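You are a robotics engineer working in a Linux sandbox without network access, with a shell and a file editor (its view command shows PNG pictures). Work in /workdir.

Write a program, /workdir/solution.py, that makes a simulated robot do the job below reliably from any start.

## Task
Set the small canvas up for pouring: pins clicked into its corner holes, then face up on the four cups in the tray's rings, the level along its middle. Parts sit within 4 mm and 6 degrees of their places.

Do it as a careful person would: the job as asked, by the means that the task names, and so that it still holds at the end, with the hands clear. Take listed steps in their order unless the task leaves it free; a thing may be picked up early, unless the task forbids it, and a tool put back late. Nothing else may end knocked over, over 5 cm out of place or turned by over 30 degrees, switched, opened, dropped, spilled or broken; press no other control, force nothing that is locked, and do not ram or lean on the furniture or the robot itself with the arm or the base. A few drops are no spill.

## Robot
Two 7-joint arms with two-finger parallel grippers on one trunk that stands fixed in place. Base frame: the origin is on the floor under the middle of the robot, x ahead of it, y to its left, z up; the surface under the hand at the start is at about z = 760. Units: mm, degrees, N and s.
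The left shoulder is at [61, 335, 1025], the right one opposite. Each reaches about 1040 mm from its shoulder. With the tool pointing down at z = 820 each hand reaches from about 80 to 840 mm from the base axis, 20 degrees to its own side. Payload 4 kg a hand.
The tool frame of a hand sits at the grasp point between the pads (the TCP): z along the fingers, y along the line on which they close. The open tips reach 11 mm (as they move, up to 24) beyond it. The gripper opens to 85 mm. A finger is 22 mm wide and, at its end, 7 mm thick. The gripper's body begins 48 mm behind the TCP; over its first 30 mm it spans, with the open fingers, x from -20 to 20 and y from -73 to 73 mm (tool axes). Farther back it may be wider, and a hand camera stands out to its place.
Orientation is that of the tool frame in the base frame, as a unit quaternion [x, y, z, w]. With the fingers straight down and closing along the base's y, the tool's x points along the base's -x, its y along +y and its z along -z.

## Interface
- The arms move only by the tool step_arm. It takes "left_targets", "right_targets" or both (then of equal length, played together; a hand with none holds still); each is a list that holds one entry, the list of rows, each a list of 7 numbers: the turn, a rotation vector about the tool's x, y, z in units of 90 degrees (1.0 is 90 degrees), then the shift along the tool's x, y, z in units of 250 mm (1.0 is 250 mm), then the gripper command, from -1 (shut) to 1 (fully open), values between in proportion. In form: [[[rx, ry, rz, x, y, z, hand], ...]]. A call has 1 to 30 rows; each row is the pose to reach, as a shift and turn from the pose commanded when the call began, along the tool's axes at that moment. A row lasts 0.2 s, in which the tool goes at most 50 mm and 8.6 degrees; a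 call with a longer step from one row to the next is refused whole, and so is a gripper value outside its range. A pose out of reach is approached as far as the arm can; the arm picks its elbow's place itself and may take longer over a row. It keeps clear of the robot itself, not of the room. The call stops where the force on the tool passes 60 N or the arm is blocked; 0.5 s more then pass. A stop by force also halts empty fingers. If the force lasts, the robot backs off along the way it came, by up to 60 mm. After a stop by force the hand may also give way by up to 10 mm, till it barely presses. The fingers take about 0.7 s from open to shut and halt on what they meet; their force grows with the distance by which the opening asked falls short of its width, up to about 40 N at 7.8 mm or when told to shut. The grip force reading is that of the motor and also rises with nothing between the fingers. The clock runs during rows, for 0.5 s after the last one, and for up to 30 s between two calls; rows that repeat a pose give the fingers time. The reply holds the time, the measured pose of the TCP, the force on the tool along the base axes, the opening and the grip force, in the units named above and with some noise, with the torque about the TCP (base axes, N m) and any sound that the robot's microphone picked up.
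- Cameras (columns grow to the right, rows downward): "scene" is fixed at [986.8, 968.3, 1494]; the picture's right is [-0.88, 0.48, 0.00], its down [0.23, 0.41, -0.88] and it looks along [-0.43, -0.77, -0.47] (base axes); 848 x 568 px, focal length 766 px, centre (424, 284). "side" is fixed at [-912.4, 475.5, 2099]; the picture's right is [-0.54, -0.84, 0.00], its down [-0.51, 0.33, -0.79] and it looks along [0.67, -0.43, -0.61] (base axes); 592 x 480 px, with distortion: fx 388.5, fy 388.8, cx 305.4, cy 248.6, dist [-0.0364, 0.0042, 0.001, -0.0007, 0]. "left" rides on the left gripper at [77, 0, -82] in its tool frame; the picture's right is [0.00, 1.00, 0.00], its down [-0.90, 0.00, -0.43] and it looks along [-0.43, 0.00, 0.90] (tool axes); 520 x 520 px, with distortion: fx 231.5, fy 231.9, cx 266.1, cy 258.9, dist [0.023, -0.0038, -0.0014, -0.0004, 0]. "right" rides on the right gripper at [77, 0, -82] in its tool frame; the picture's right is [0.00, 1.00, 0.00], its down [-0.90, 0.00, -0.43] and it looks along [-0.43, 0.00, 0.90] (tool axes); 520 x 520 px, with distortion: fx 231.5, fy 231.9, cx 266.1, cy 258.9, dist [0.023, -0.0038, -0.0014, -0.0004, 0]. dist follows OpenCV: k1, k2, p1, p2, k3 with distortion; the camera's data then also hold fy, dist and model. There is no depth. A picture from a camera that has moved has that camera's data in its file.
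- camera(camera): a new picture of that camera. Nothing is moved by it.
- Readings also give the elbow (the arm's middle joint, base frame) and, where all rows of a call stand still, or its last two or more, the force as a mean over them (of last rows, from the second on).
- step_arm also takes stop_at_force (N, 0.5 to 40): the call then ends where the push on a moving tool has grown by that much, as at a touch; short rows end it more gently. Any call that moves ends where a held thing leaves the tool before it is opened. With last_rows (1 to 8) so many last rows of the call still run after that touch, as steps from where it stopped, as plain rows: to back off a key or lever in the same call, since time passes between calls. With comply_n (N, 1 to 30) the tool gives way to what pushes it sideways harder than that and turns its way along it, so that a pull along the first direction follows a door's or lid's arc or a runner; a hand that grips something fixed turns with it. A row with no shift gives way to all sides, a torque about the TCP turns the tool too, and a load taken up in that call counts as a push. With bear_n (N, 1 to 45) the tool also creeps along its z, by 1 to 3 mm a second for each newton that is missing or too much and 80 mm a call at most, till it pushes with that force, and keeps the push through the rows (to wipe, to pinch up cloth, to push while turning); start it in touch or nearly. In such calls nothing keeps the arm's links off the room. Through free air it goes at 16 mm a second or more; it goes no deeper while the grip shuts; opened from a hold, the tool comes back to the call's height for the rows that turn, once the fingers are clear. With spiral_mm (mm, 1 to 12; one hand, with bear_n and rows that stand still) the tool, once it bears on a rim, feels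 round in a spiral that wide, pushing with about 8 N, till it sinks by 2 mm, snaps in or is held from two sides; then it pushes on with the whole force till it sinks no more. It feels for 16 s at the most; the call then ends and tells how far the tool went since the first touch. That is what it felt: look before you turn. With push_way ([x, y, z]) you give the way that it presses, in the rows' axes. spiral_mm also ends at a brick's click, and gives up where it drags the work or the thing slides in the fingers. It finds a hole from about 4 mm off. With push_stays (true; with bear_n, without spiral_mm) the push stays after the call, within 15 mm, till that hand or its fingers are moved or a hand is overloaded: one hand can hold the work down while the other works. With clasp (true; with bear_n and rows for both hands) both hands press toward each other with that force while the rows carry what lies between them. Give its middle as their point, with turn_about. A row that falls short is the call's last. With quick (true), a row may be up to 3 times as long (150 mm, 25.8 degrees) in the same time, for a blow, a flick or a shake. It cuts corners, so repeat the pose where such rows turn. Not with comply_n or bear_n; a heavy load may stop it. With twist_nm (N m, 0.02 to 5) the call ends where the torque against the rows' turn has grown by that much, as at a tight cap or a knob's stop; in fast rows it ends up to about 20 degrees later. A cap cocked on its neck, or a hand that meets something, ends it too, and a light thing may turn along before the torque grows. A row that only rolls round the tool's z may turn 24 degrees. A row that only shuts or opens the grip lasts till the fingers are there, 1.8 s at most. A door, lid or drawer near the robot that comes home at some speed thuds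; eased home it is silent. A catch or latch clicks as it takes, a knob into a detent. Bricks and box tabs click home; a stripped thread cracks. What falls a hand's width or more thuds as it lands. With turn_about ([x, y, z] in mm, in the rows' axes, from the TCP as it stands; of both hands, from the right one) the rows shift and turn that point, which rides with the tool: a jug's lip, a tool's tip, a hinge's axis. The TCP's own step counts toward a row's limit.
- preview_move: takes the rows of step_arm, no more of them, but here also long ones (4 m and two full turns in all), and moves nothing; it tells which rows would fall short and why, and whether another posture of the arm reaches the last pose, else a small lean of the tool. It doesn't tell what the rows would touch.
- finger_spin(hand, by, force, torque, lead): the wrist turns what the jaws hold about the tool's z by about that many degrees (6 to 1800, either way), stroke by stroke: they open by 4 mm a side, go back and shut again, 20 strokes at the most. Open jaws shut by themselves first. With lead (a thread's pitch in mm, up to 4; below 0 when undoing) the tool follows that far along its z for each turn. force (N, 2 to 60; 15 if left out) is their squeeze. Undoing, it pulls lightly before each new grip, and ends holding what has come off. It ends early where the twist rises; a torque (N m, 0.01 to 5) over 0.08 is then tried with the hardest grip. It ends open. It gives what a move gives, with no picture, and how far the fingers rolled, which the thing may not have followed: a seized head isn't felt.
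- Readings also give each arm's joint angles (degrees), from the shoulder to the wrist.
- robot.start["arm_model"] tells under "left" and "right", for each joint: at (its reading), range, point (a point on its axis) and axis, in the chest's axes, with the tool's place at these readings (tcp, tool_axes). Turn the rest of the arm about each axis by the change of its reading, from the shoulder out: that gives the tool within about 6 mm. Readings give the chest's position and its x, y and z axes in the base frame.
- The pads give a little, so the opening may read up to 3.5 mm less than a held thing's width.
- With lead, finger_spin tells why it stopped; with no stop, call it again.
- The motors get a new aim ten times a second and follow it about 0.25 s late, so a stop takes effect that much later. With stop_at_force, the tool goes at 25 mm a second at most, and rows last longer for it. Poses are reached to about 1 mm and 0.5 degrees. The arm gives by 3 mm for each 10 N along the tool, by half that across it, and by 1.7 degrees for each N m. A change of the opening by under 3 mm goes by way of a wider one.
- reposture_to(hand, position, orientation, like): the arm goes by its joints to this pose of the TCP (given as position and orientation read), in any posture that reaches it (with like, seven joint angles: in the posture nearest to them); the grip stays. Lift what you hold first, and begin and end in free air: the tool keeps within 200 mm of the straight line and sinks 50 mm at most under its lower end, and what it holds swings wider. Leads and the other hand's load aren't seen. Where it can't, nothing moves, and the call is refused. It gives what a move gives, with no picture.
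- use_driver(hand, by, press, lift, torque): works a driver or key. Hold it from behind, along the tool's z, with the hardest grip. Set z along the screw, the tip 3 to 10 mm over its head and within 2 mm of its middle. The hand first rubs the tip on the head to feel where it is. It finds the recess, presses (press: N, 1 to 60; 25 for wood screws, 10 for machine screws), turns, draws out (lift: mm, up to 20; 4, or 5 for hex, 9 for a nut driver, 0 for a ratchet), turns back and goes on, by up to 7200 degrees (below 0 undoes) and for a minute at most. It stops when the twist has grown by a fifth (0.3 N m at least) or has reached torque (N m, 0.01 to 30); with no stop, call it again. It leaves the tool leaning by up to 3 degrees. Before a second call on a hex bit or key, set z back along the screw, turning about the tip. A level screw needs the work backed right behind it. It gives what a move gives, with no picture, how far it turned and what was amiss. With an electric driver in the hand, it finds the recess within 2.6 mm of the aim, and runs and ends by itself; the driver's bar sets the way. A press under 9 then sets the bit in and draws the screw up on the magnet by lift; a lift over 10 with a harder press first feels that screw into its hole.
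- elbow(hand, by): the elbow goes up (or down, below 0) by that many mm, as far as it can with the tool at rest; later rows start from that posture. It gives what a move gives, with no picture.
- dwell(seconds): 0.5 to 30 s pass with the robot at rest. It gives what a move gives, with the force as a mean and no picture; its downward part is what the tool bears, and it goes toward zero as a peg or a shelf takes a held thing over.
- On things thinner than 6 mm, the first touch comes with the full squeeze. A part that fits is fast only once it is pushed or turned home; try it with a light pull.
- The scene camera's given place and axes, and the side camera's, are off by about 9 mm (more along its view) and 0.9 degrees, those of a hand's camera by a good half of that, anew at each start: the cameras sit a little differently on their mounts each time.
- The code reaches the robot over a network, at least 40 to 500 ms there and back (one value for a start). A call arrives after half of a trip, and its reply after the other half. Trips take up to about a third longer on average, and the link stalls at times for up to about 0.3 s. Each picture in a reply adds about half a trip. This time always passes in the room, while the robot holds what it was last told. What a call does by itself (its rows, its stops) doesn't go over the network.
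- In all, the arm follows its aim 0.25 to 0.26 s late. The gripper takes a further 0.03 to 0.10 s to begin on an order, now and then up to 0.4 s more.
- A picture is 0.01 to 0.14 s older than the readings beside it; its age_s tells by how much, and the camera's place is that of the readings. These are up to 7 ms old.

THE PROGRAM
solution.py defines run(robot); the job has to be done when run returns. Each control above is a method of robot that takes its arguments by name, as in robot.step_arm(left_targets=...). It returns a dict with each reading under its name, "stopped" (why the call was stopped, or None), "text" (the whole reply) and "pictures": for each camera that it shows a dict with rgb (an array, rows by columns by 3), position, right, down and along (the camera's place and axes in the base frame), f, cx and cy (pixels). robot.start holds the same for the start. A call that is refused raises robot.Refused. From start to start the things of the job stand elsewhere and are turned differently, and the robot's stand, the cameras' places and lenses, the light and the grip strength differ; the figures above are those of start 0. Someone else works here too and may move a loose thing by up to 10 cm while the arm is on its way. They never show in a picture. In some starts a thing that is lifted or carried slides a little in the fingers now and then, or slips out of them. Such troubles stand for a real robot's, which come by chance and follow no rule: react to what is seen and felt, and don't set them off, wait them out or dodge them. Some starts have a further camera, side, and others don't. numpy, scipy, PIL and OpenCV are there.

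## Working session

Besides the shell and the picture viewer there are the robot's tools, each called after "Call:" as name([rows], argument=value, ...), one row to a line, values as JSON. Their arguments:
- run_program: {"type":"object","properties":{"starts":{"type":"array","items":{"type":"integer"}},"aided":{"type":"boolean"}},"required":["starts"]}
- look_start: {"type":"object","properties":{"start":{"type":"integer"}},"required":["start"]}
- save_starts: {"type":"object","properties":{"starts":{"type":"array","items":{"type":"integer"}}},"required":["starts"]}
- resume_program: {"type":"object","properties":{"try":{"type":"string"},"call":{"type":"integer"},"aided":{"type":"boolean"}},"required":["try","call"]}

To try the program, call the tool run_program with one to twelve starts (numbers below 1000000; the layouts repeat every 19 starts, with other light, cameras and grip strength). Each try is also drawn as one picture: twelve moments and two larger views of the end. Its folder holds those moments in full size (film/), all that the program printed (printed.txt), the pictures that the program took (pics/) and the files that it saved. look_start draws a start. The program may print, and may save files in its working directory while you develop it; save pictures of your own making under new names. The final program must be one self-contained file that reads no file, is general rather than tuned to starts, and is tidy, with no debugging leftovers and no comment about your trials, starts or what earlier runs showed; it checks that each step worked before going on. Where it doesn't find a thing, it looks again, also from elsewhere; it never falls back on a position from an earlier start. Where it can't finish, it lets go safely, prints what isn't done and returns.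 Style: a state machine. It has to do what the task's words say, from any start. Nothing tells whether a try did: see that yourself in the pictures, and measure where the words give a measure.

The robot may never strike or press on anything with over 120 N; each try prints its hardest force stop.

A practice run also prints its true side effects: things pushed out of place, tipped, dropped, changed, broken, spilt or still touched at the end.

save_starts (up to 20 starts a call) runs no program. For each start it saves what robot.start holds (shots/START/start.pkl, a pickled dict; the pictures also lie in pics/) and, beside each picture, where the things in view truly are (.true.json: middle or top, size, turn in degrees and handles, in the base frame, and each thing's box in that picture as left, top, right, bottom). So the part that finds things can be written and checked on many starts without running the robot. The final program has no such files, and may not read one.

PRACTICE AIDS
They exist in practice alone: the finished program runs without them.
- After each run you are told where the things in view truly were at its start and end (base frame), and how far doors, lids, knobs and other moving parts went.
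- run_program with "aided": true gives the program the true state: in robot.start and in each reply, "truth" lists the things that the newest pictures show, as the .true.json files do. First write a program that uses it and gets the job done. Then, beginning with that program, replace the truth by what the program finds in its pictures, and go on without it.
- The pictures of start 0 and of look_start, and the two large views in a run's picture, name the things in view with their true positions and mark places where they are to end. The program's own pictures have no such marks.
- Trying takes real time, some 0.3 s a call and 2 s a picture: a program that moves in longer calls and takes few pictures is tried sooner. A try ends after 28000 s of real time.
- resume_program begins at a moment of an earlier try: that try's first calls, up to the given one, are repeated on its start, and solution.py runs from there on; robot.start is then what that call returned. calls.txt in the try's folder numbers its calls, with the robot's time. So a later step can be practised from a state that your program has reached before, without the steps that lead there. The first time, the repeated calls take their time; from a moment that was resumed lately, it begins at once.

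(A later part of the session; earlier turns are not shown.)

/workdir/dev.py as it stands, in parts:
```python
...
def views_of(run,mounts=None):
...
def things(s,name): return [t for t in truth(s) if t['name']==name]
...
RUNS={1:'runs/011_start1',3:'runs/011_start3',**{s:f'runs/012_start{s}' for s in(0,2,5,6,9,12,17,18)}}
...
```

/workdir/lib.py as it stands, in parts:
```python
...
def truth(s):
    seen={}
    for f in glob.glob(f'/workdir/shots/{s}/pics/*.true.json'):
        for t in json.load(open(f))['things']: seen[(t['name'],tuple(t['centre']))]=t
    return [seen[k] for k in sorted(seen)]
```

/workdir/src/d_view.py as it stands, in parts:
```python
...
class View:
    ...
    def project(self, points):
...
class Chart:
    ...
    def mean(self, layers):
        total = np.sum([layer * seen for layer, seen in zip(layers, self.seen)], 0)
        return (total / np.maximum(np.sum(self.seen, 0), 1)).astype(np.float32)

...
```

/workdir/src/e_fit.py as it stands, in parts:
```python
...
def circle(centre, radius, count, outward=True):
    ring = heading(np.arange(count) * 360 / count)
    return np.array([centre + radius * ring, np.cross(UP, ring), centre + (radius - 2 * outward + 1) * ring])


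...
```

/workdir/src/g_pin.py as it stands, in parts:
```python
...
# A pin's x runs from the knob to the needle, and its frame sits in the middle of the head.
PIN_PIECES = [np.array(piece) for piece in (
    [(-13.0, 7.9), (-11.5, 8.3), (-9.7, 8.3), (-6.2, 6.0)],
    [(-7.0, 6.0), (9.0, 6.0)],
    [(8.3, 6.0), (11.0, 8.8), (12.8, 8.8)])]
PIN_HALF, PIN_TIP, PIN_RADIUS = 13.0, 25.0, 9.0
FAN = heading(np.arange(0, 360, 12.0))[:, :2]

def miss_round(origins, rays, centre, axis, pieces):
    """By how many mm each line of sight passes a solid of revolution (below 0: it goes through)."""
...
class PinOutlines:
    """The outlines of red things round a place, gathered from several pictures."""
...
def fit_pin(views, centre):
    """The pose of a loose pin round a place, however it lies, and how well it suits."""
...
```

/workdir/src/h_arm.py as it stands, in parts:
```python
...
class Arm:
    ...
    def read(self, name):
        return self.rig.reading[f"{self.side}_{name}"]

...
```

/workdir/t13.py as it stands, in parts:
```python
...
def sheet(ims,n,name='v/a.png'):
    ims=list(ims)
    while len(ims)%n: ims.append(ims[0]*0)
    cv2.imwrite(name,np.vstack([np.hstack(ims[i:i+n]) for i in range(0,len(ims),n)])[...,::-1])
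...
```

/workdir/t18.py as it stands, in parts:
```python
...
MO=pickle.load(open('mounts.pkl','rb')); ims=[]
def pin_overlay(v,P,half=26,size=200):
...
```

```bash
cd /workdir; cat src/h_arm.py; cat dev.py lib.py; cat solution.py
```

```text
# ---------------------------------------------------------------- the arms

class Setback(Exception):
    """A step went wrong in a way that a fresh look may mend."""


class Rig:
    """The robot and its newest readings."""

    def __init__(self, robot):
        self.robot, self.reading = robot, robot.start

    def call(self, control, **arguments):
        try:
            self.reading = getattr(self.robot, control)(**arguments)
        except self.robot.Refused as refusal:
            raise Setback(f"{control} was refused: {refusal}") from None
        return self.reading


class Arm:
    FAST, CARRY, SLOW = (45.0, 8.0), (25.0, 7.0), (10.0, 3.0)   # mm and degrees a row

    def __init__(self, rig, side):
        self.rig, self.side = rig, side
        start = rig.robot.start
        chest = Pose(start["chest position"], Rotation.from_matrix(np.array(start["chest axes"]).T).as_matrix())
        self.kin = Kinematics(start["arm_model"][side], chest)
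        self.mount = np.zeros(6)
        self.opening = OPEN
        self.load = np.zeros((0, 3))
        self.sign = 1 if side == "left" else -1
        self.home = Pose([400, 410 * self.sign, 1060], hand_down(0))

    def read(self, name):
        return self.rig.reading[f"{self.side}_{name}"]

    @property
    def pose(self):
        return Pose(self.read("position"), Rotation.from_quat(self.read("orientation")).as_matrix())

    @property
    def joints(self):
        return np.array(self.read("joint angles"), float)

    @property
    def width(self):
        return self.read("gripper_width")

    @property
    def force(self):
        return np.array(self.rig.reading.get(f"{self.side}_mean force", self.read("ft_force")), float)

    def skin(self):
        return np.vstack([hand_points(round(self.width)), self.load])

    def step(self, steps, **options):
        """Play steps given in the tool's frame. Tells whether a touch that was asked for ended them."""
        rows = [[*map(float, rotvec(s.R) / 90), *map(float, s.p / 250), self.opening / 42.5 - 1] for s in steps]
        reply = self.rig.call("step_arm", **{f"{self.side}_targets": [rows]}, **options)
        stopped = reply["stopped"]
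        if stopped and not ("stop_at_force" in options and "as much as was asked" in stopped):
            raise Setback(f"the {self.side} arm {stopped}")
        return bool(stopped)

    def follow(self, poses, pace=FAST, rest=1, **options):
        """Go along straight lines through the poses; a pose given twice is a short halt."""
        rows, last = [], self.pose
        for pose in poses:
            count = max(1, int(np.ceil(max(np.divide(last.gap(pose), pace)) - 1e-6)))
            rows += [last.toward(pose, (i + 1) / count) for i in range(count)]
            last = pose
        rows += [last] * rest
        origin = self.pose
        for chunk in np.array_split(np.array(rows), np.ceil(len(rows) / 21)):
            if self.step([origin.inv() @ row for row in chunk], **options):
                return True
            origin = chunk[-1]
        return False

    def move(self, pose, pace=FAST, **options):
        return self.follow([pose], pace, **options)

    def settle(self, pose, tolerance=0.7):
        """Correct the tool's place until it is as near to the pose as asked."""
        for _ in range(6):
            distance, angle = self.pose.gap(pose)
            if distance <= tolerance and angle <= 0.6:
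                return
            self.move(pose, self.SLOW)
        if self.pose.gap(pose)[0] > tolerance + 3:
            raise Setback(f"the {self.side} hand doesn't come to its place")

    def set_fingers(self, opening):
        self.opening = float(opening)
        self.step([Pose()] * 3)

    def route(self, target, joints, blocks, margin):
        """The lowest way up, across and down that clears the blocks; the wrist turns joint by joint."""
        start, first = self.pose, self.joints
        count = int(max(start.gap(target)[0] / 44, np.abs(joints - first)[4:].sum() / 7, 1)) + 1
        shares = np.linspace(0, 1, count + 1)
        axes = [start.R] + [self.kin.forward(first + s * (joints - first)).R for s in shares[1:-1]] + [target.R]
        skin = np.array([self.skin() @ R.T for R in axes])
        for height in np.arange(min(start.p[2], target.p[2]), 1120, 15.0):
            a, b = (np.append(p[:2], max(p[2], height)) for p in (start.p, target.p))
            places = a + shares[:, None] * (b - a)
            if clearance(blocks, skin + places[:, None]) >= margin:
                break
        across = [Pose(p, R) for p, R in zip(places, axes)]
        return across[:1] * 2 * int(a[2] > start.p[2]) + across[1:] + [across[-1], target] * int(b[2] > target.p[2])

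    def travel(self, target, blocks, then=(), margin=18.0, rest=1):
        """Go to a pose, in a posture from which the poses in `then` can be reached too."""
        postures = self.kin.plan([target, *then])[1]
        if postures is None:
            raise Setback(f"the {self.side} arm can't reach {np.round(target.p)}")
        joints = postures[0]
        for _ in range(3):
            if abs(self.joints[0]) > 100 or self.joints[5] < 0:
                self.untwist()
            self.follow(self.route(target, joints, blocks, margin), self.CARRY if len(self.load) else self.FAST, rest)
            distance, angle = self.pose.gap(target)
            if distance < 8 and angle < 2 and self.joints[5] > 0:
                return
            self.untwist()
        raise Setback(f"the {self.side} arm fell short of {np.round(target.p)}")

    def untwist(self):
        """Rise, and take the plain elbow-up posture at home."""
        self.move(self.pose.raised(max(0.0, self.home.p[2] - self.pose.p[2])), self.CARRY)
        self.rig.call("reposture_to", hand=self.side, position=self.home.p.tolist(),
                      orientation=Rotation.from_matrix(self.home.R).as_quat().tolist(),
                      like=self.kin.plan([self.home])[1][0].tolist())

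    def look(self):
        picture = self.rig.robot.camera(camera=self.side)["pictures"][self.side]
        return View(picture, self.pose.p, self.mount, self.width)

    def inspect(self, point, distance, blocks, count=2, leans=(-25, -12, 0, 12, 25), spin=0.0):
        """Pictures of a point from different directions; `spin` rewards a different yaw as well."""
        options = []
        for yaw in range(-180, 180, 20):
            for lean in leans:
                pose = watching(point, distance, yaw, lean)
                ease, postures = self.kin.plan([pose])
                if ease > 0 and clearance(blocks, pose.out(self.skin())) > 20:
                    options.append((pose, postures[0], 0.3 * ease - 0.1 * abs(lean)))
        if len(options) < count:
            raise Setback(f"the {self.side} camera can't be brought over {np.round(point)}")

        def worth(option):
            pose, joints, ease = option
            novelty = min((min(angle_between(pose.R[:, 2], view.tool.R[:, 2]), 28)
                           + spin * min(abs(wrap(pose.yaw - view.tool.yaw)), 80) for view in views), default=0)
            return novelty + ease - 0.04 * np.abs(joints - self.joints)[4:].sum()

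        views = []
        for _ in range(count):
            self.travel(max(options, key=worth)[0], blocks, rest=2)
            views.append(self.look())
        return views


def watching(point, distance, yaw, lean=0.0):
    """The tool pose whose camera has the point at that distance, in the free part of its picture."""
    R = hand_down(yaw, lean)
    return Pose(point - R @ (CAMERA_PLACE + distance * unit([-0.1, 0, 1])), R)


"""Development harness: logs calls and pictures, never part of the solution."""
from lib import *
import lib
class Proxy:
    def __init__(s,robot,base=0):
        s._r=robot; s.start=robot.start; s.Refused=robot.Refused; s.n=base; s.last=robot.start; s.pics=[]; s.tag=''
        s.log=open('log.txt','w'); s.t0=time.time()
    def note(s,*a): print(*a,file=s.log,flush=True)
    def __getattr__(s,name):
        if name.startswith('_'): raise AttributeError(name)
        def f(**kw):
            try: r=getattr(s._r,name)(**kw)
            except s.Refused as e: s.note('REFUSED',name,e); raise
            s.n+=1
            if name=='camera':
                h=kw['camera']; p=r['pictures'][h]
                if h in('left','right'):
                    s.pics.append(dict({k:v for k,v in p.items() if k!='rgb'},hand=h,tcp=s.last[h+'_position'],width=s.last[h+'_gripper_width'],tag=s.tag,call=s.n,truth=r.get('truth'),
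                        other={k:v for k,v in s.last.items() if k.endswith(('position','orientation','width'))}))
                    pickle.dump(s.pics,open('views.pkl','wb'))
                s.note(s.n,'camera',h,'#%d'%(len(s.pics)-1),s.tag)
            elif name=='preview_move': s.note(s.n,name,r['text'][:200])
            else:
                s.last=r; h=kw.get('hand') or ('left' if 'left_targets' in kw else 'right')
                R=Rotation.from_quat(r[h+'_orientation']).as_matrix()
                extra={k:v for k,v in r.items() if not k.startswith(('left_','right_','chest')) and 'allow' not in k and k not in('truth','t','text','stopped','pictures')}
                rows=len(kw.get(h+'_targets',[[]])[0])
                s.note(s.n,name[:4],h[0],rows,'t%.0f'%r['t'],np.array(r[h+'_position']),'yaw%.0f z%.0f'%(azimuth(R[:,0]),angle_between(R[:,2],-UP)),'F',np.round(r.get(h+'_mean force',r[h+'_ft_force']),1),'w',r[h+'_gripper_width'],r[h+'_grasp_force'],
                    np.round(r[h+'_joint angles']).astype(int),(r['stopped'] or '')[:90],extra or '')
            return r
        return f
def views_of(run,mounts=None):
    from PIL import Image
    P=pickle.load(open(f'{run}/views.pkl','rb'))
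    files=sorted(f for f in glob.glob(f'{run}/pics/*.png') if f.endswith(('left.png','right.png')) and not os.path.basename(f).startswith('000'))
    mounts=mounts or {'left':np.zeros(6),'right':np.zeros(6)}
    V=[]
    for p,f in zip(P,files[-len(P):]):
        v=View(dict(p,rgb=np.array(Image.open(f).convert('RGB'))),p['tcp'],mounts[p['hand']],p['width']); v.tag=p['tag']; v.hand=p['hand']; v.file=f; v.meta=p; V.append(v)
    return V,mounts
def things(s,name): return [t for t in truth(s) if t['name']==name]
def which_layout(start_):
    b=np.array(start_['left_position']+start_['right_position'])
    return int(os.getcwd().split('start')[-1])%19
RUNS={1:'runs/011_start1',3:'runs/011_start3',**{s:f'runs/012_start{s}' for s in(0,2,5,6,9,12,17,18)}}
def tpose(t): return Pose(t['centre'],rot_z(t['yaw']))
import glob,os,pickle,json,time
for _f in sorted(glob.glob('/workdir/src/*.py')):
    exec(compile(open(_f).read(),_f,'exec'))
np.set_printoptions(precision=2,suppress=True,linewidth=200)
def start(s): return pickle.load(open(f'/workdir/shots/{s}/start.pkl','rb'))
def truth(s):
    seen={}
    for f in glob.glob(f'/workdir/shots/{s}/pics/*.true.json'):
        for t in json.load(open(f))['things']: seen[(t['name'],tuple(t['centre']))]=t
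    return [seen[k] for k in sorted(seen)]
import sys; sys.path.insert(0,'/workdir')
from dev import *
def run(robot):
    s=which_layout(robot.start); px=Proxy(robot); rig=Rig(px); L,R=Arm(rig,'left'),Arm(rig,'right')
    high=[Block([600,0],0,[500,900],900)]
    px.tag='survey'
    for a in(R,L): a.travel(a.home,high)
    for a in(R,L):
        for x,y in((600,390),(600,130),(380,130),(400,410)):
            a.travel(Pose([x,y*a.sign,1060],hand_down(0,8 if x>500 else 0)),high,rest=2); a.look()
    tray=np.array(things(s,'drip tray')[0]['centre']); low=[Block([600,0],0,[500,900],825)]
    for a in(L,R):
        px.tag='calib'
        try: a.inspect(tray,230,low,5,spin=.5)
        except Setback as e: px.note('SETBACK',e)
        for name in(['giant push pin','small canvas'] if a is L else ['riser cup','pocket level']):
            for k,t in enumerate(things(s,name)):
                px.tag=f'{name.split()[-1]}{k}'; c=np.array(t['centre'])
                try: a.inspect(c,{'giant push pin':185,'small canvas':240}.get(name,200),low)
                except Setback as e: px.note('SETBACK',e)
        a.travel(a.home,low)
    if s==0:
        px.tag='hand'
        L.travel(Pose([560,60,950],hand_down(0)),low)
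        for yaw,o in((0,30),(-90,30),(-90,0),(-90,60)):
            L.move(Pose([560,60,950],hand_down(yaw))); L.set_fingers(o)
            R.travel(watching(np.array([560,60,1000.]),260,90,85),low,rest=2); R.look()
    print('real',time.time()-px.t0)
```

```bash
cd /workdir; cat t13.py; echo ------; cat t18.py; echo -----; cat start0/pics/000_scene.true.json 2>/dev/null | head -c 1500; ls shots | head -30; ls runs; python -c "
from lib import *
for t in truth(0): print(t)
"
```

```text
from dev import *
def crop(v,P,half,size):
    c=np.round(v.project(np.array(P,float))).astype(int); im=cv2.copyMakeBorder(v.rgb,200,200,200,200,cv2.BORDER_CONSTANT)
    return cv2.resize(im[c[1]+200-half:c[1]+200+half,c[0]+200-half:c[0]+200+half],(size,size),interpolation=cv2.INTER_CUBIC)
def sheet(ims,n,name='v/a.png'):
    ims=list(ims)
    while len(ims)%n: ims.append(ims[0]*0)
    cv2.imwrite(name,np.vstack([np.hstack(ims[i:i+n]) for i in range(0,len(ims),n)])[...,::-1])
if __name__=='__main__':
    ims=[]
    for s,tag,name,half in((3,'level0','pocket level',105),(18,'level0','pocket level',105),(18,'canvas0','small canvas',135)):
        V,M=views_of(RUNS[s]); ims+=[crop(v,things(s,name)[0]['centre'],half,400) for v in V if v.tag==tag]
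    P=[]
    for s,k in((9,2),(9,0),(6,0),(17,0)):
        V,M=views_of(RUNS[s]); P+=[crop(v,things(s,'giant push pin')[k]['centre'],40,200) for v in V if v.tag==f'pin{k}']
    ims+=[np.vstack([np.hstack(P[i:i+2]),np.hstack(P[i+2:i+4])]) for i in(0,4)]
    sheet(ims,4)
def overlay(v,shape,P,half,size,reach=3,centre=None):
    ctr=P.p if centre is None else centre
    im=crop(v,ctr,half,size); c=np.round(v.project(ctr)); k=size/2/half
    pts,n,px,w=trace(v,shape,P,reach); m=v.project(P.out(pts))
    f=lambda p:tuple(int(x) for x in np.round(((p-c+half+.5)*k-.5)*16))
    for a,b,ww in zip(m,px,w):
        cv2.circle(im,f(b),20,(255,0,255) if ww>.5 else (0,0,0),-1,shift=4); cv2.circle(im,f(a),14,(0,255,0),-1,shift=4)
    return im
------
from t13 import *
MO=pickle.load(open('mounts.pkl','rb')); ims=[]
def pin_overlay(v,P,half=26,size=200):
    im=crop(v,P.p,half,size); c=np.round(v.project(P.p)); k=size/2/half
    px=grid(np.arange(size),np.arange(size))[:,::-1]; rays=v.rays((px+.5)/k-.5+c-half)
    m=miss_round(0*rays+v.eye.p,rays,P.p,P.R[:,0],PIN_PIECES).reshape(size,size)
    im[np.abs(m)<.1]=(0,255,0)
    for p in v.red_outline:
        q=np.round((p-c+half+.5)*k-.5).astype(int)
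        if (q>=0).all() and (q<size).all(): cv2.circle(im,tuple(int(x) for x in q),1,(255,255,0),-1)
    q=np.round((v.project(P.out([25,0,0]))-c+half+.5)*k-.5).astype(int); cv2.circle(im,tuple(int(x) for x in q),3,(0,255,255),1)
    return im
if __name__=='__main__':
  res=[]
  for s,run in RUNS.items():
    V,M=views_of(run,MO[s]); t0=time.time()
    S=[v for v in V if v.tag=='survey']; T=lambda t:[v for v in V if v.tag==t]; ts=things(s,'giant push pin')
    for k,t in enumerate(ts):
        b=fit_pin(T(f'pin{k}'),np.array(t['centre'])+[2,-2,1]); P,q,n=max(b,key=lambda x:x[1]+.002*x[2]); a=P.R[:,0]
        e=np.linalg.norm(P.p+6*a-t['centre']); ea=wrap(azimuth(a)-t['yaw']-90,180); et=abs(np.degrees(np.arcsin(a[2])))-abs(t['tilt']-90)
        res.append((s,k,e,ea,et,q))
        if (e>1.3 or abs(et)>3.5 or q<.6) and len(ims)<24: print(s,k,'%.1f %.0f %.0f q%.2f'%(e,ea,et,q)); ims+=[pin_overlay(v,P) for v in T(f'pin{k}')]
  print(np.percentile(np.abs(res),[50,90],axis=0)[:,2:]); sheet(ims,8)
-----
0
1
10
11
12
13
14
15
16
17
18
2
3
4
5
6
7
8
9
002_start0
003_start0
004_start0
005_start0
006_start0
007_start0
008_start0
009_start0
010_start0
011_start1
011_start3
012_start0
012_start12
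012_start17
012_start18
012_start2
012_start5
012_start6
012_start9
{'name': 'blue work board', 'centre': [635.0, -100.0, 764.0], 'size': [760.0, 330.0, 8.0], 'yaw': -90.0, 'tilt': 0, 'foot_top_z': [760.0, 768.0], 'box': [-1, 211, 381, 363]}
{'name': 'cork block', 'centre': [535.0, 160.0, 776.0], 'size': [190.0, 40.0, 16.0], 'yaw': -90.0, 'tilt': 0, 'foot_top_z': [768.0, 784.0], 'box': [247, 240, 365, 266]}
{'name': 'drip tray', 'centre': [589.0, -98.0, 776.0], 'size': [280.0, 225.0, 16.0], 'yaw': 84.0, 'tilt': 0, 'foot_top_z': [768.0, 784.0], 'box': [56, 211, 239, 337]}
{'name': 'giant push pin', 'centre': [477.0, 84.0, 777.0], 'size': [18.0, 18.0, 38.0], 'yaw': -164.0, 'tilt': 91, 'foot_top_z': [767.0, 786.0], 'box': [247, 211, 272, 227]}
{'name': 'giant push pin', 'centre': [490.0, 131.0, 777.0], 'size': [18.0, 18.0, 38.0], 'yaw': 60.0, 'tilt': 91, 'foot_top_z': [767.0, 786.0], 'box': [277, 219, 295, 240]}
{'name': 'giant push pin', 'centre': [491.0, 247.0, 777.0], 'size': [18.0, 18.0, 38.0], 'yaw': -179.0, 'tilt': 91, 'foot_top_z': [767.0, 786.0], 'box': [348, 222, 375, 234]}
{'name': 'giant push pin', 'centre': [568.0, 254.0, 777.0], 'size': [18.0, 18.0, 38.0], 'yaw': 70.0, 'tilt': 91, 'foot_top_z': [767.0, 786.0], 'box': [347, 262, 364, 282]}
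{'name': 'pocket level', 'centre': [490.0, -362.0, 783.0], 'size': [150.0, 18.0, 30.0], 'yaw': 114.0, 'tilt': 0, 'foot_top_z': [768.0, 798.0], 'box': [-1, 202, 20, 223]}
{'name': 'riser cup', 'centre': [584.0, -428.0, 793.0], 'size': [58.0, 58.0, 51.0], 'yaw': 99.0, 'tilt': 0, 'foot_top_z': [768.0, 819.0]}
{'name': 'riser cup', 'centre': [622.0, -312.0, 793.0], 'size': [58.0, 58.0, 51.0], 'yaw': -63.0, 'tilt': 0, 'foot_top_z': [768.0, 819.0], 'box': [7, 280, 64, 321]}
{'name': 'riser cup', 'centre': [784.0, -298.0, 793.0], 'size': [58.0, 58.0, 51.0], 'yaw': -71.0, 'tilt': 0, 'foot_top_z': [768.0, 819.0], 'box': [55, 346, 99, 384]}
{'name': 'riser cup', 'centre': [797.0, -166.0, 793.0], 'size': [58.0, 58.0, 51.0], 'yaw': -78.0, 'tilt': 0, 'foot_top_z': [768.0, 819.0]}
{'name': 'small canvas', 'centre': [695.0, 173.0, 777.0], 'size': [203.0, 152.0, 18.0], 'yaw': -90.0, 'tilt': 0, 'foot_top_z': [768.0, 786.0], 'box': [252, 293, 366, 359]}
```

View /workdir/start0/pics/000_scene.png

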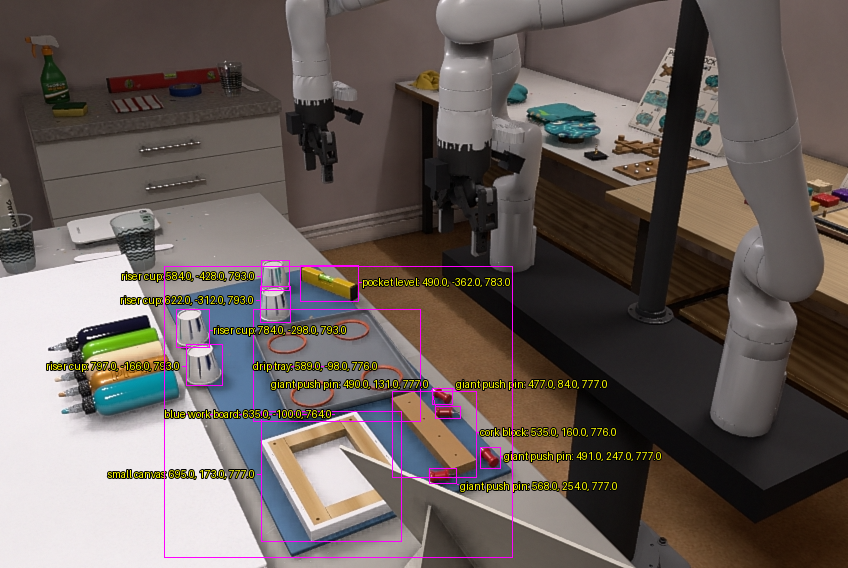

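```bash
cd /workdir; python -c "
from dev import *
for s in range(19):
    g=lambda n:things(s,n)
    f=lambda t:'(%d,%d,%d y%d t%d)'%(*t['centre'],t['yaw'],t['tilt'])
    print(s,'B',[f(t) for t in g('blue work board')][0],'T',*map(f,g('drip tray')),'K',*map(f,g('cork block')),'C',*map(f,g('small canvas')),'L',*map(f,g('pocket level')))
    print('    P',*map(f,g('giant push pin')),' U',*['(%d,%d,%d t%d)'%(*t['centre'],t['tilt']) for t in g('riser cup')])
"; cat start0/pics/000_scene.json | head -c 600; ls start0 start0/pics
```

```text
0 B (635,-100,764 y-90 t0) T (589,-98,776 y84 t0) K (535,160,776 y-90 t0) C (695,173,777 y-90 t0) L (490,-362,783 y114 t0)
    P (477,84,777 y-164 t91) (490,131,777 y60 t91) (491,247,777 y-179 t91) (568,254,777 y70 t91)  U (584,-428,793 t0) (622,-312,793 t0) (784,-298,793 t0) (797,-166,793 t0)
1 B (585,-100,764 y-90 t0) T (620,-100,776 y-90 t0) K (485,160,776 y-90 t0) C (645,173,777 y-90 t0) L (599,-424,783 y34 t0)
    P (404,-59,769 y-167 t91) (410,157,771 y-75 t70) (429,-59,777 y161 t91) (434,249,777 y-112 t91)  U (460,-202,793 t0) (567,-297,793 t0) (711,-291,793 t0) (740,-469,792 t14)
2 B (535,0,764 y-90 t0) T (570,0,776 y-90 t0) K (435,260,776 y-90 t0) C (629,285,777 y-82 t0) L (433,-301,783 y-82 t0)
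    P (355,207,771 y-121 t70) (396,28,777 y-108 t91) (400,114,777 y-147 t91) (405,405,769 y-109 t91)  U (560,-219,793 t0) (575,-308,793 t0) (588,-405,790 t9) (693,-300,793 t0)
3 B (585,50,764 y-90 t0) T (620,50,776 y-90 t0) K (485,310,776 y-90 t0) C (670,326,777 y93 t0) L (386,-33,769 y-103 t90)
    P (419,472,769 y49 t91) (450,277,777 y-1 t91) (461,-33,777 y-30 t91) (535,332,777 y-126 t91)  U (527,-166,793 t0) (544,-350,790 t10) (696,-156,793 t0) (729,-341,791 t12)
4 B (635,0,764 y-90 t0) T (670,0,776 y-90 t0) K (535,260,776 y-90 t0) C (727,310,777 y84 t0) L (457,-179,775 y-93 t0)
    P (484,328,777 y4 t91) (489,57,777 y-103 t91) (501,156,777 y-171 t91) (585,175,777 y153 t91)  U (566,-351,793 t0) (604,-195,793 t0) (744,-353,793 t0) (779,-208,793 t0)
5 B (635,50,764 y-90 t0) T (670,50,776 y-90 t0) K (535,310,776 y-90 t0) C (704,358,777 y12 t0) L (507,-288,783 y-170 t0)
    P (461,221,771 y-132 t70) (466,182,773 y-90 t79) (516,414,777 y-71 t91) (638,214,777 y46 t91)  U (452,1,790 t11) (640,-212,793 t0) (730,-271,793 t0) (756,-145,793 t0)
6 B (570,-2,764 y-90 t0) T (605,-3,776 y-90 t0) K (472,258,776 y-90 t0) C (682,238,777 y-5 t0) L (420,-147,783 y-84 t0)
    P (399,175,771 y73 t67) (419,85,777 y-45 t91) (457,379,774 y-176 t111) (510,207,777 y-170 t91)  U (444,-1,793 t0) (488,-323,793 t0) (663,-216,793 t0) (680,-420,785 t0)
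7 B (635,0,764 y-90 t0) T (670,0,776 y-90 t0) K (535,260,776 y-90 t0) C (695,273,777 y-90 t0) L (504,-252,783 y-34 t0)
    P (484,151,777 y-43 t91) (490,42,777 y11 t91) (521,-49,777 y-3 t91) (590,407,769 y151 t91)  U (631,-358,793 t0) (647,-228,793 t0) (740,-310,793 t0) (778,-200,793 t0)
8 B (585,0,764 y-90 t0) T (635,8,776 y-89 t0) K (485,260,776 y-90 t0) C (645,273,777 y-90 t0) L (497,-354,783 y93 t0)
    P (406,231,771 y88 t70) (409,-5,769 y-177 t91) (409,107,769 y5 t91) (537,329,777 y-172 t91)  U (408,-266,791 t13) (460,24,793 t0) (681,-229,793 t0) (686,-346,793 t0)
9 B (585,0,764 y-90 t0) T (620,0,776 y-90 t0) K (485,260,776 y-90 t0) C (642,292,777 y-14 t0) L (432,-85,783 y94 t0)
    P (400,162,769 y19 t91) (403,313,769 y159 t91) (404,59,779 y-97 t180) (480,95,777 y65 t91)  U (571,-283,793 t0) (589,-374,793 t0) (690,-310,793 t0) (690,-215,793 t0)
10 B (575,-83,764 y-89 t0) T (610,-82,776 y-89 t0) K (473,176,776 y-89 t0) C (674,241,777 y-3 t0) L (467,-412,783 y97 t0)
    P (420,-104,777 y-7 t91) (426,-35,777 y67 t91) (516,188,777 y25 t91) (523,105,777 y-88 t91)  U (443,-174,793 t0) (589,-486,790 t9) (684,-392,793 t0) (704,-290,793 t0)
11 B (587,-85,764 y-91 t0) T (622,-86,776 y-91 t0) K (493,177,776 y-91 t0) C (654,186,777 y-91 t0) L (506,-377,783 y-176 t0)
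    P (435,-34,777 y54 t91) (462,242,777 y-29 t91) (475,48,777 y-11 t91) (536,262,777 y-32 t91)  U (429,-134,793 t0) (530,-268,793 t0) (649,-386,793 t0) (674,-489,790 t10)
12 B (635,0,764 y-90 t0) T (670,0,776 y-90 t0) K (535,260,776 y-90 t0) C (714,239,777 y-1 t0) L (526,-178,783 y-170 t0)
    P (433,279,769 y144 t91) (481,192,777 y26 t91) (483,124,777 y-89 t91) (575,241,777 y-24 t91)  U (625,-404,790 t9) (661,-267,793 t0) (784,-332,793 t0) (808,-215,792 t15)
13 B (635,-100,764 y-90 t0) T (670,-100,776 y-90 t0) K (535,160,776 y-90 t0) C (720,193,777 y-123 t0) L (478,-221,783 y84 t0)
    P (442,-24,769 y-21 t91) (466,95,773 y-67 t79) (499,-51,777 y117 t91) (567,235,777 y162 t91)  U (474,-343,793 t0) (624,-501,790 t10) (728,-474,793 t0) (795,-297,793 t0)
14 B (635,-50,764 y-90 t0) T (670,-50,776 y-90 t0) K (535,210,776 y-90 t0) C (718,250,777 y118 t0) L (485,-321,783 y-107 t0)
    P (489,48,777 y88 t91) (490,124,777 y91 t91) (495,249,777 y155 t91) (577,261,777 y-33 t91)  U (475,-173,793 t0) (606,-446,791 t11) (740,-265,793 t0) (747,-441,792 t13)
15 B (635,-50,764 y-90 t0) T (670,-50,776 y-90 t0) K (535,210,776 y-90 t0) C (719,223,777 y-165 t0) L (535,-310,783 y-86 t0)
    P (457,-71,769 y-166 t91) (479,176,777 y139 t91) (492,18,777 y-65 t91) (522,-133,777 y177 t91)  U (449,-249,790 t11) (606,-304,793 t0) (714,-362,793 t0) (776,-251,793 t0)
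16 B (585,0,764 y-90 t0) T (620,0,776 y-90 t0) K (485,260,776 y-90 t0) C (645,273,777 y-90 t0) L (532,-217,783 y-51 t0)
    P (444,327,777 y79 t91) (445,61,777 y-9 t91) (521,314,777 y-162 t91) (550,436,769 y-17 t91)  U (406,-289,791 t12) (538,-389,792 t14) (628,-376,793 t0) (722,-364,793 t0)
17 B (581,93,764 y-91 t0) T (616,92,776 y-91 t0) K (487,355,776 y-91 t0) C (696,343,777 y178 t0) L (435,53,783 y-123 t0)
    P (420,322,775 y-66 t111) (442,518,769 y44 t91) (443,244,777 y-28 t91) (552,311,777 y-169 t91)  U (521,-162,793 t0) (535,-308,790 t10) (632,-319,785 t0) (703,-230,793 t0)
18 B (685,50,764 y-90 t0) T (720,50,776 y-90 t0) K (585,310,776 y-90 t0) C (778,349,777 y-101 t0) L (523,-157,783 y-107 t0)
    P (509,228,769 y-172 t91) (542,331,777 y-66 t91) (570,426,777 y100 t91) (585,184,777 y106 t91)  U (534,56,793 t0) (730,-296,793 t0) (744,-163,793 t0) (849,-154,793 t0)
{"position": [986.8, 968.3, 1494.0], "right": [-0.8754, 0.4834, 0.0], "down": [0.2273, 0.4115, -0.8826], "along": [-0.4267, -0.7726, -0.4701], "f": 766.0, "cx": 424.0, "cy": 284.0, "age_s": 0.026}start0:
pics

start0/pics:
000_left.json
000_left.png
000_right.json
000_right.png
000_scene.json
000_scene.png
000_side.json
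000_side.png
```

```bash
cd /workdir; cat > t19.py <<'EOF'
from t18 import *
import lib
from scipy.optimize import least_squares
data=[]
for s,run in RUNS.items():
    V,M=views_of(run,MO[s]); T=lambda t:[v for v in V if v.tag==t]; ts=things(s,'giant push pin')
    for k,t in enumerate(ts):
        b=fit_pin(T(f'pin{k}'),np.array(t['centre'])+[2,-2,1]); P,q,n=min(b,key=lambda x:np.linalg.norm(x[0].p+6*x[0].R[:,0]-t['centre']))
        data.append([PinOutlines(T(f'pin{k}'),P.p,21),P,s,k,t])
def pieces(x):
    r0,s1,rk,s2,s3,rw,s4,rw2,s5,rf,s6,r6,s0=x
    return [np.array([(s0,r0),(s1,rk),(s2,rk),(s3,rw)]),np.array([(s3-1,rw),(s4+1,rw2)]),np.array([(s4,rw2),(s5,rf),(s6,rf)])]
x=np.array([7.9,-11.5,8.3,-9.7,-6.2,5.6,8.3,5.6,11,8.8,12.8,8.8,-13]); x0=x.copy()
for it in range(4):
    f=lambda x:np.concatenate([miss_round(o.origins,o.rays,P.p,P.R[:,0],pieces(x))/o.pixel_sizes[:,0] for o,P,*_ in data]+[(x-x0)*1.5])
    x=least_squares(f,x,loss='cauchy',f_scale=.5,max_nfev=12).x; print(x)
    lib.PIN_PIECES[:]=pieces(x)
    qs=[]
    for d in data: d[1],q=d[0].fit(d[1],[2,2,2,6,6],(.5,)); qs.append(q)
    print(np.percentile(qs,[0,10,50,90]),np.percentile([np.linalg.norm(P.p+6*P.R[:,0]-t['centre']) for o,P,s,k,t in data],[50,90,100]),
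      'along',np.mean([(P.p+6*P.R[:,0]-t['centre'])@P.R[:,0] for o,P,s,k,t in data]),'z',np.mean([(P.p+6*P.R[:,0]-t['centre'])[2] for o,P,s,k,t in data]))
ims=[]
for o,P,s,k,t in data[::5]: ims+=[pin_overlay(v,P,size=260) for v in o.views]
sheet(ims[:12],6)
EOF
time python t19.py
```

```text
[  7.73 -11.68   8.17  -9.62  -4.89   5.44   7.48   5.53  11.04   8.67  12.82   8.8  -13.04]
[0.54 0.72 0.83 0.88] [0.6  1.17 6.8 ] along 0.08571760001264975 z -0.3367191015725638
[  7.64 -11.71   8.15  -9.6   -4.85   5.41   7.49   5.53  11.05   8.64  12.8    8.8  -13.05]
[0.55 0.73 0.84 0.88] [0.58 1.12 5.81] along 0.08496158410474575 z -0.20047778147780376
[  7.52 -12.03   8.12  -9.55  -4.84   5.41   7.48   5.52  11.06   8.63  12.79   8.8  -13.08]
[0.55 0.73 0.84 0.88] [0.58 1.19 4.99] along 0.08201992491270764 z -0.11588244355491781
[  7.49 -11.99   8.12  -9.56  -4.85   5.41   7.48   5.52  11.07   8.63  12.79   8.8  -13.08]
[0.55 0.73 0.84 0.88] [0.56 1.23 4.3 ] along 0.07321957737119425 z -0.07506420856381055
real	1m6.427s
user	1m5.928s
sys	0m3.748s
```

View /workdir/v/a.png

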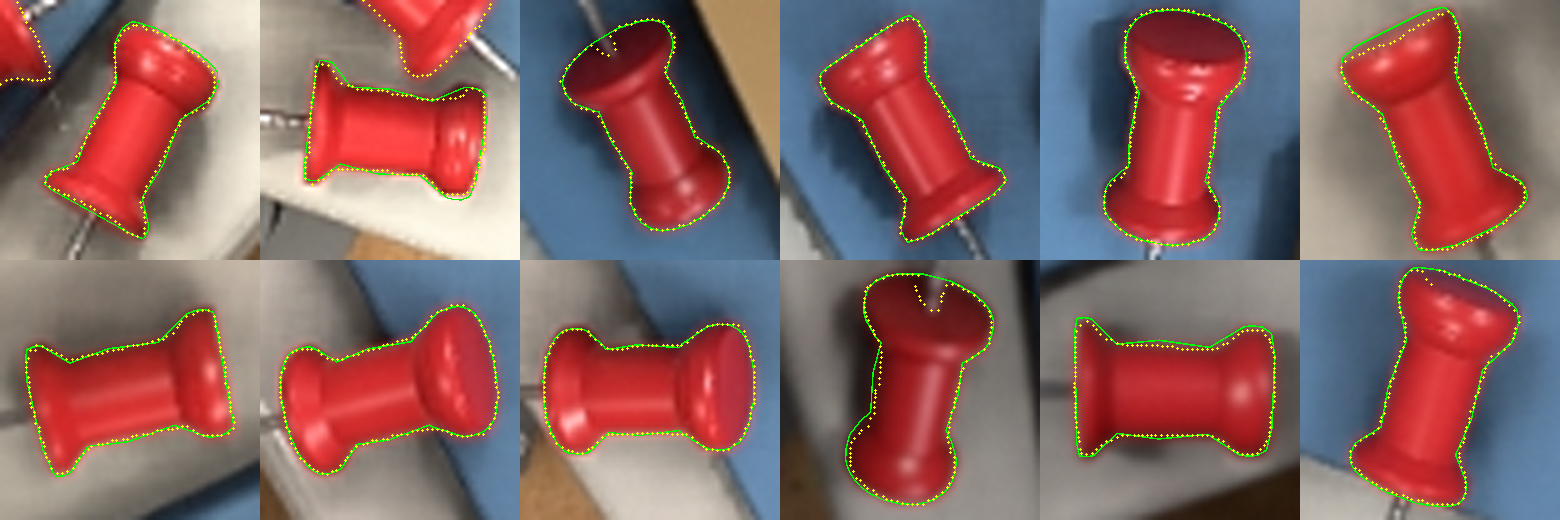

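```bash
cd /workdir; sed -i 's/np.arange(0, 360, 12.0)/np.arange(0, 360, 10.0)/' src/g_pin.py
sed -i 's/^x=np.array.*/x=np.array([7.5,-12,8.12,-9.56,-4.85,5.6,7.48,5.6,11.07,8.63,12.79,8.8,-13.08]); x0=x.copy()/; s/for it in range(4)/for it in range(2)/' t19.py
cat >> t19.py <<'EOF'
for o,P,s,k,t in data:
    e=np.linalg.norm(P.p+6*P.R[:,0]-t['centre'])
    if e>1.3: print(s,k,e,P.p,P.R[:,0],t['centre'],t['yaw'],t['tilt'])
EOF
time python t19.py
```

```text
[  7.6  -12.04   8.19  -9.66  -5.73   5.71   7.83   5.91  11.2    8.68  12.8    8.8  -13.07]
[0.56 0.76 0.87 0.91] [0.59 1.06 3.  ] along 0.07191446908594347 z -0.10927586425608524
[  7.52 -11.92   8.18  -9.65  -5.78   5.71   7.85   5.9   11.22   8.67  12.79   8.8  -13.08]
[0.57 0.77 0.87 0.92] [0.58 1.05 2.88] along 0.06877383503562169 z -0.0417502845344643
3 0 2.884783638930572 [415.21 474.5  765.26] [ 0.73 -0.65  0.21] [419.0, 472.0, 769.0] 49.0 91
9 0 1.6014235359772147 [400.95 156.2  767.74] [-0.24  0.97 -0.04] [400.0, 162.0, 769.0] 19.0 91
real	1m6.504s
user	0m58.415s
sys	0m4.427s
```

```bash
cd /workdir; python - <<'EOF'
import re
s=open('src/g_pin.py').read()
a=s.index('PIN_PIECES = '); b=s.index('PIN_HALF')
s=s[:a]+'''PIN_PIECES = [np.array(piece) for piece in (
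    [(-13.1, 7.5), (-11.9, 8.2), (-9.7, 8.2), (-5.8, 5.7)],
    [(-6.8, 5.7), (8.8, 5.9)],
    [(7.9, 5.9), (11.2, 8.7), (12.8, 8.8)])]
'''+s[b:]
open('src/g_pin.py','w').write(s)
EOF
cat > t20.py <<'EOF'
from t18 import *
ims=[]
for s,k in((3,0),(9,0),(1,3)):
    V,M=views_of(RUNS[s],MO[s]); t=things(s,'giant push pin')[k]; W=[v for v in V if v.tag==f'pin{k}']
    b=fit_pin(W,np.array(t['centre'])+[2,-2,1])
    for P,q,n in b: print(s,k,P.p,P.R[:,0],q,n,t['centre']); ims+=[pin_overlay(v,P,36,260) for v in W]
sheet(ims,4)
EOF
python t20.py
```

```text
3 0 [415.31 474.33 765.09] [-0.73  0.66 -0.19] 0.806361907727181 0.9198637008666992 [419.0, 472.0, 769.0]
3 0 [414.71 475.3  765.88] [ 0.72 -0.69  0.09] 0.741045394878506 21.44853973388672 [419.0, 472.0, 769.0]
9 0 [400.94 156.16 767.66] [-0.25  0.97 -0.05] 0.7231161715341607 17.29060173034668 [400.0, 162.0, 769.0]
9 0 [400.82 156.28 767.19] [ 0.23 -0.97  0.01] 0.5992560033307517 1.9447050094604492 [400.0, 162.0, 769.0]
1 3 [439.04 246.69 776.86] [-0.94  0.35  0.03] 0.9311309222019855 21.551118850708008 [434.0, 249.0, 777.0]
1 3 [438.68 247.05 777.26] [ 0.92 -0.38 -0.11] 0.8108726302986489 0.0 [434.0, 249.0, 777.0]
```

View /workdir/v/a.png

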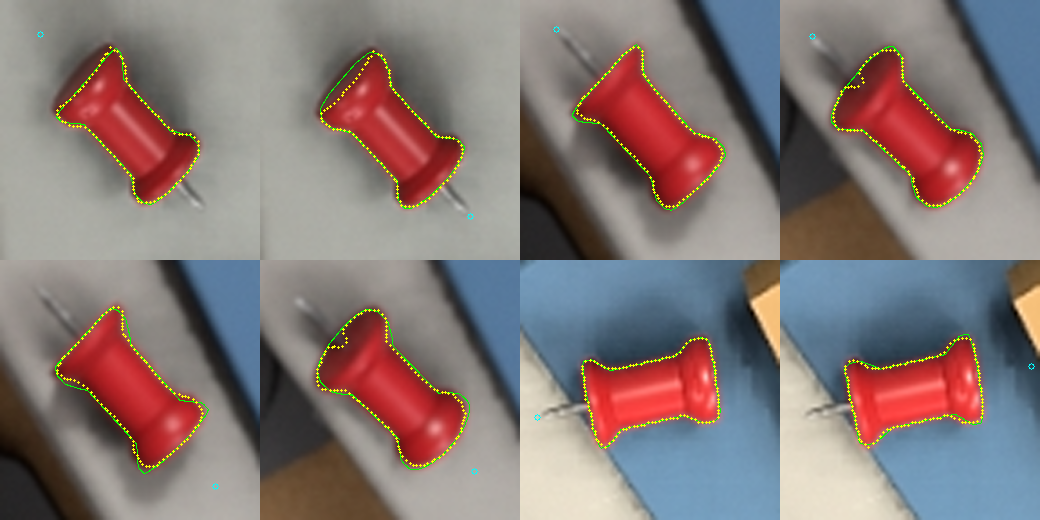

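```bash
cd /workdir; cat > t21.py <<'EOF'
from t13 import *
MO=pickle.load(open('mounts.pkl','rb')); ims=[]
for s in(0,17,6,18):
    V,M=views_of(RUNS[s],MO[s]); b=np.array(things(s,'blue work board')[0]['centre'])
    v=[v for v in V if v.tag=='survey' and v.hand=='left'][0]; im=cv2.resize(v.rgb,(520,520))
    for x in range(-200,301,100):
        for y in (380,480,580):
            p=v.project(b+[x,y,-4]); cv2.circle(im,tuple(int(a) for a in p),3,(255,0,255) if x else (0,255,0),-1)
    ims.append(im); print(s,b,v.tool.p)
sheet(ims,2)
EOF
python t21.py
```

```text
0 [ 635. -100.  764.] [ 599.7  394.2 1057.5]
17 [581.  93. 764.] [ 599.   386.3 1059.8]
6 [570.  -2. 764.] [ 599.6  391.4 1059.3]
18 [685.  50. 764.] [ 598.9  391.3 1061.7]
```

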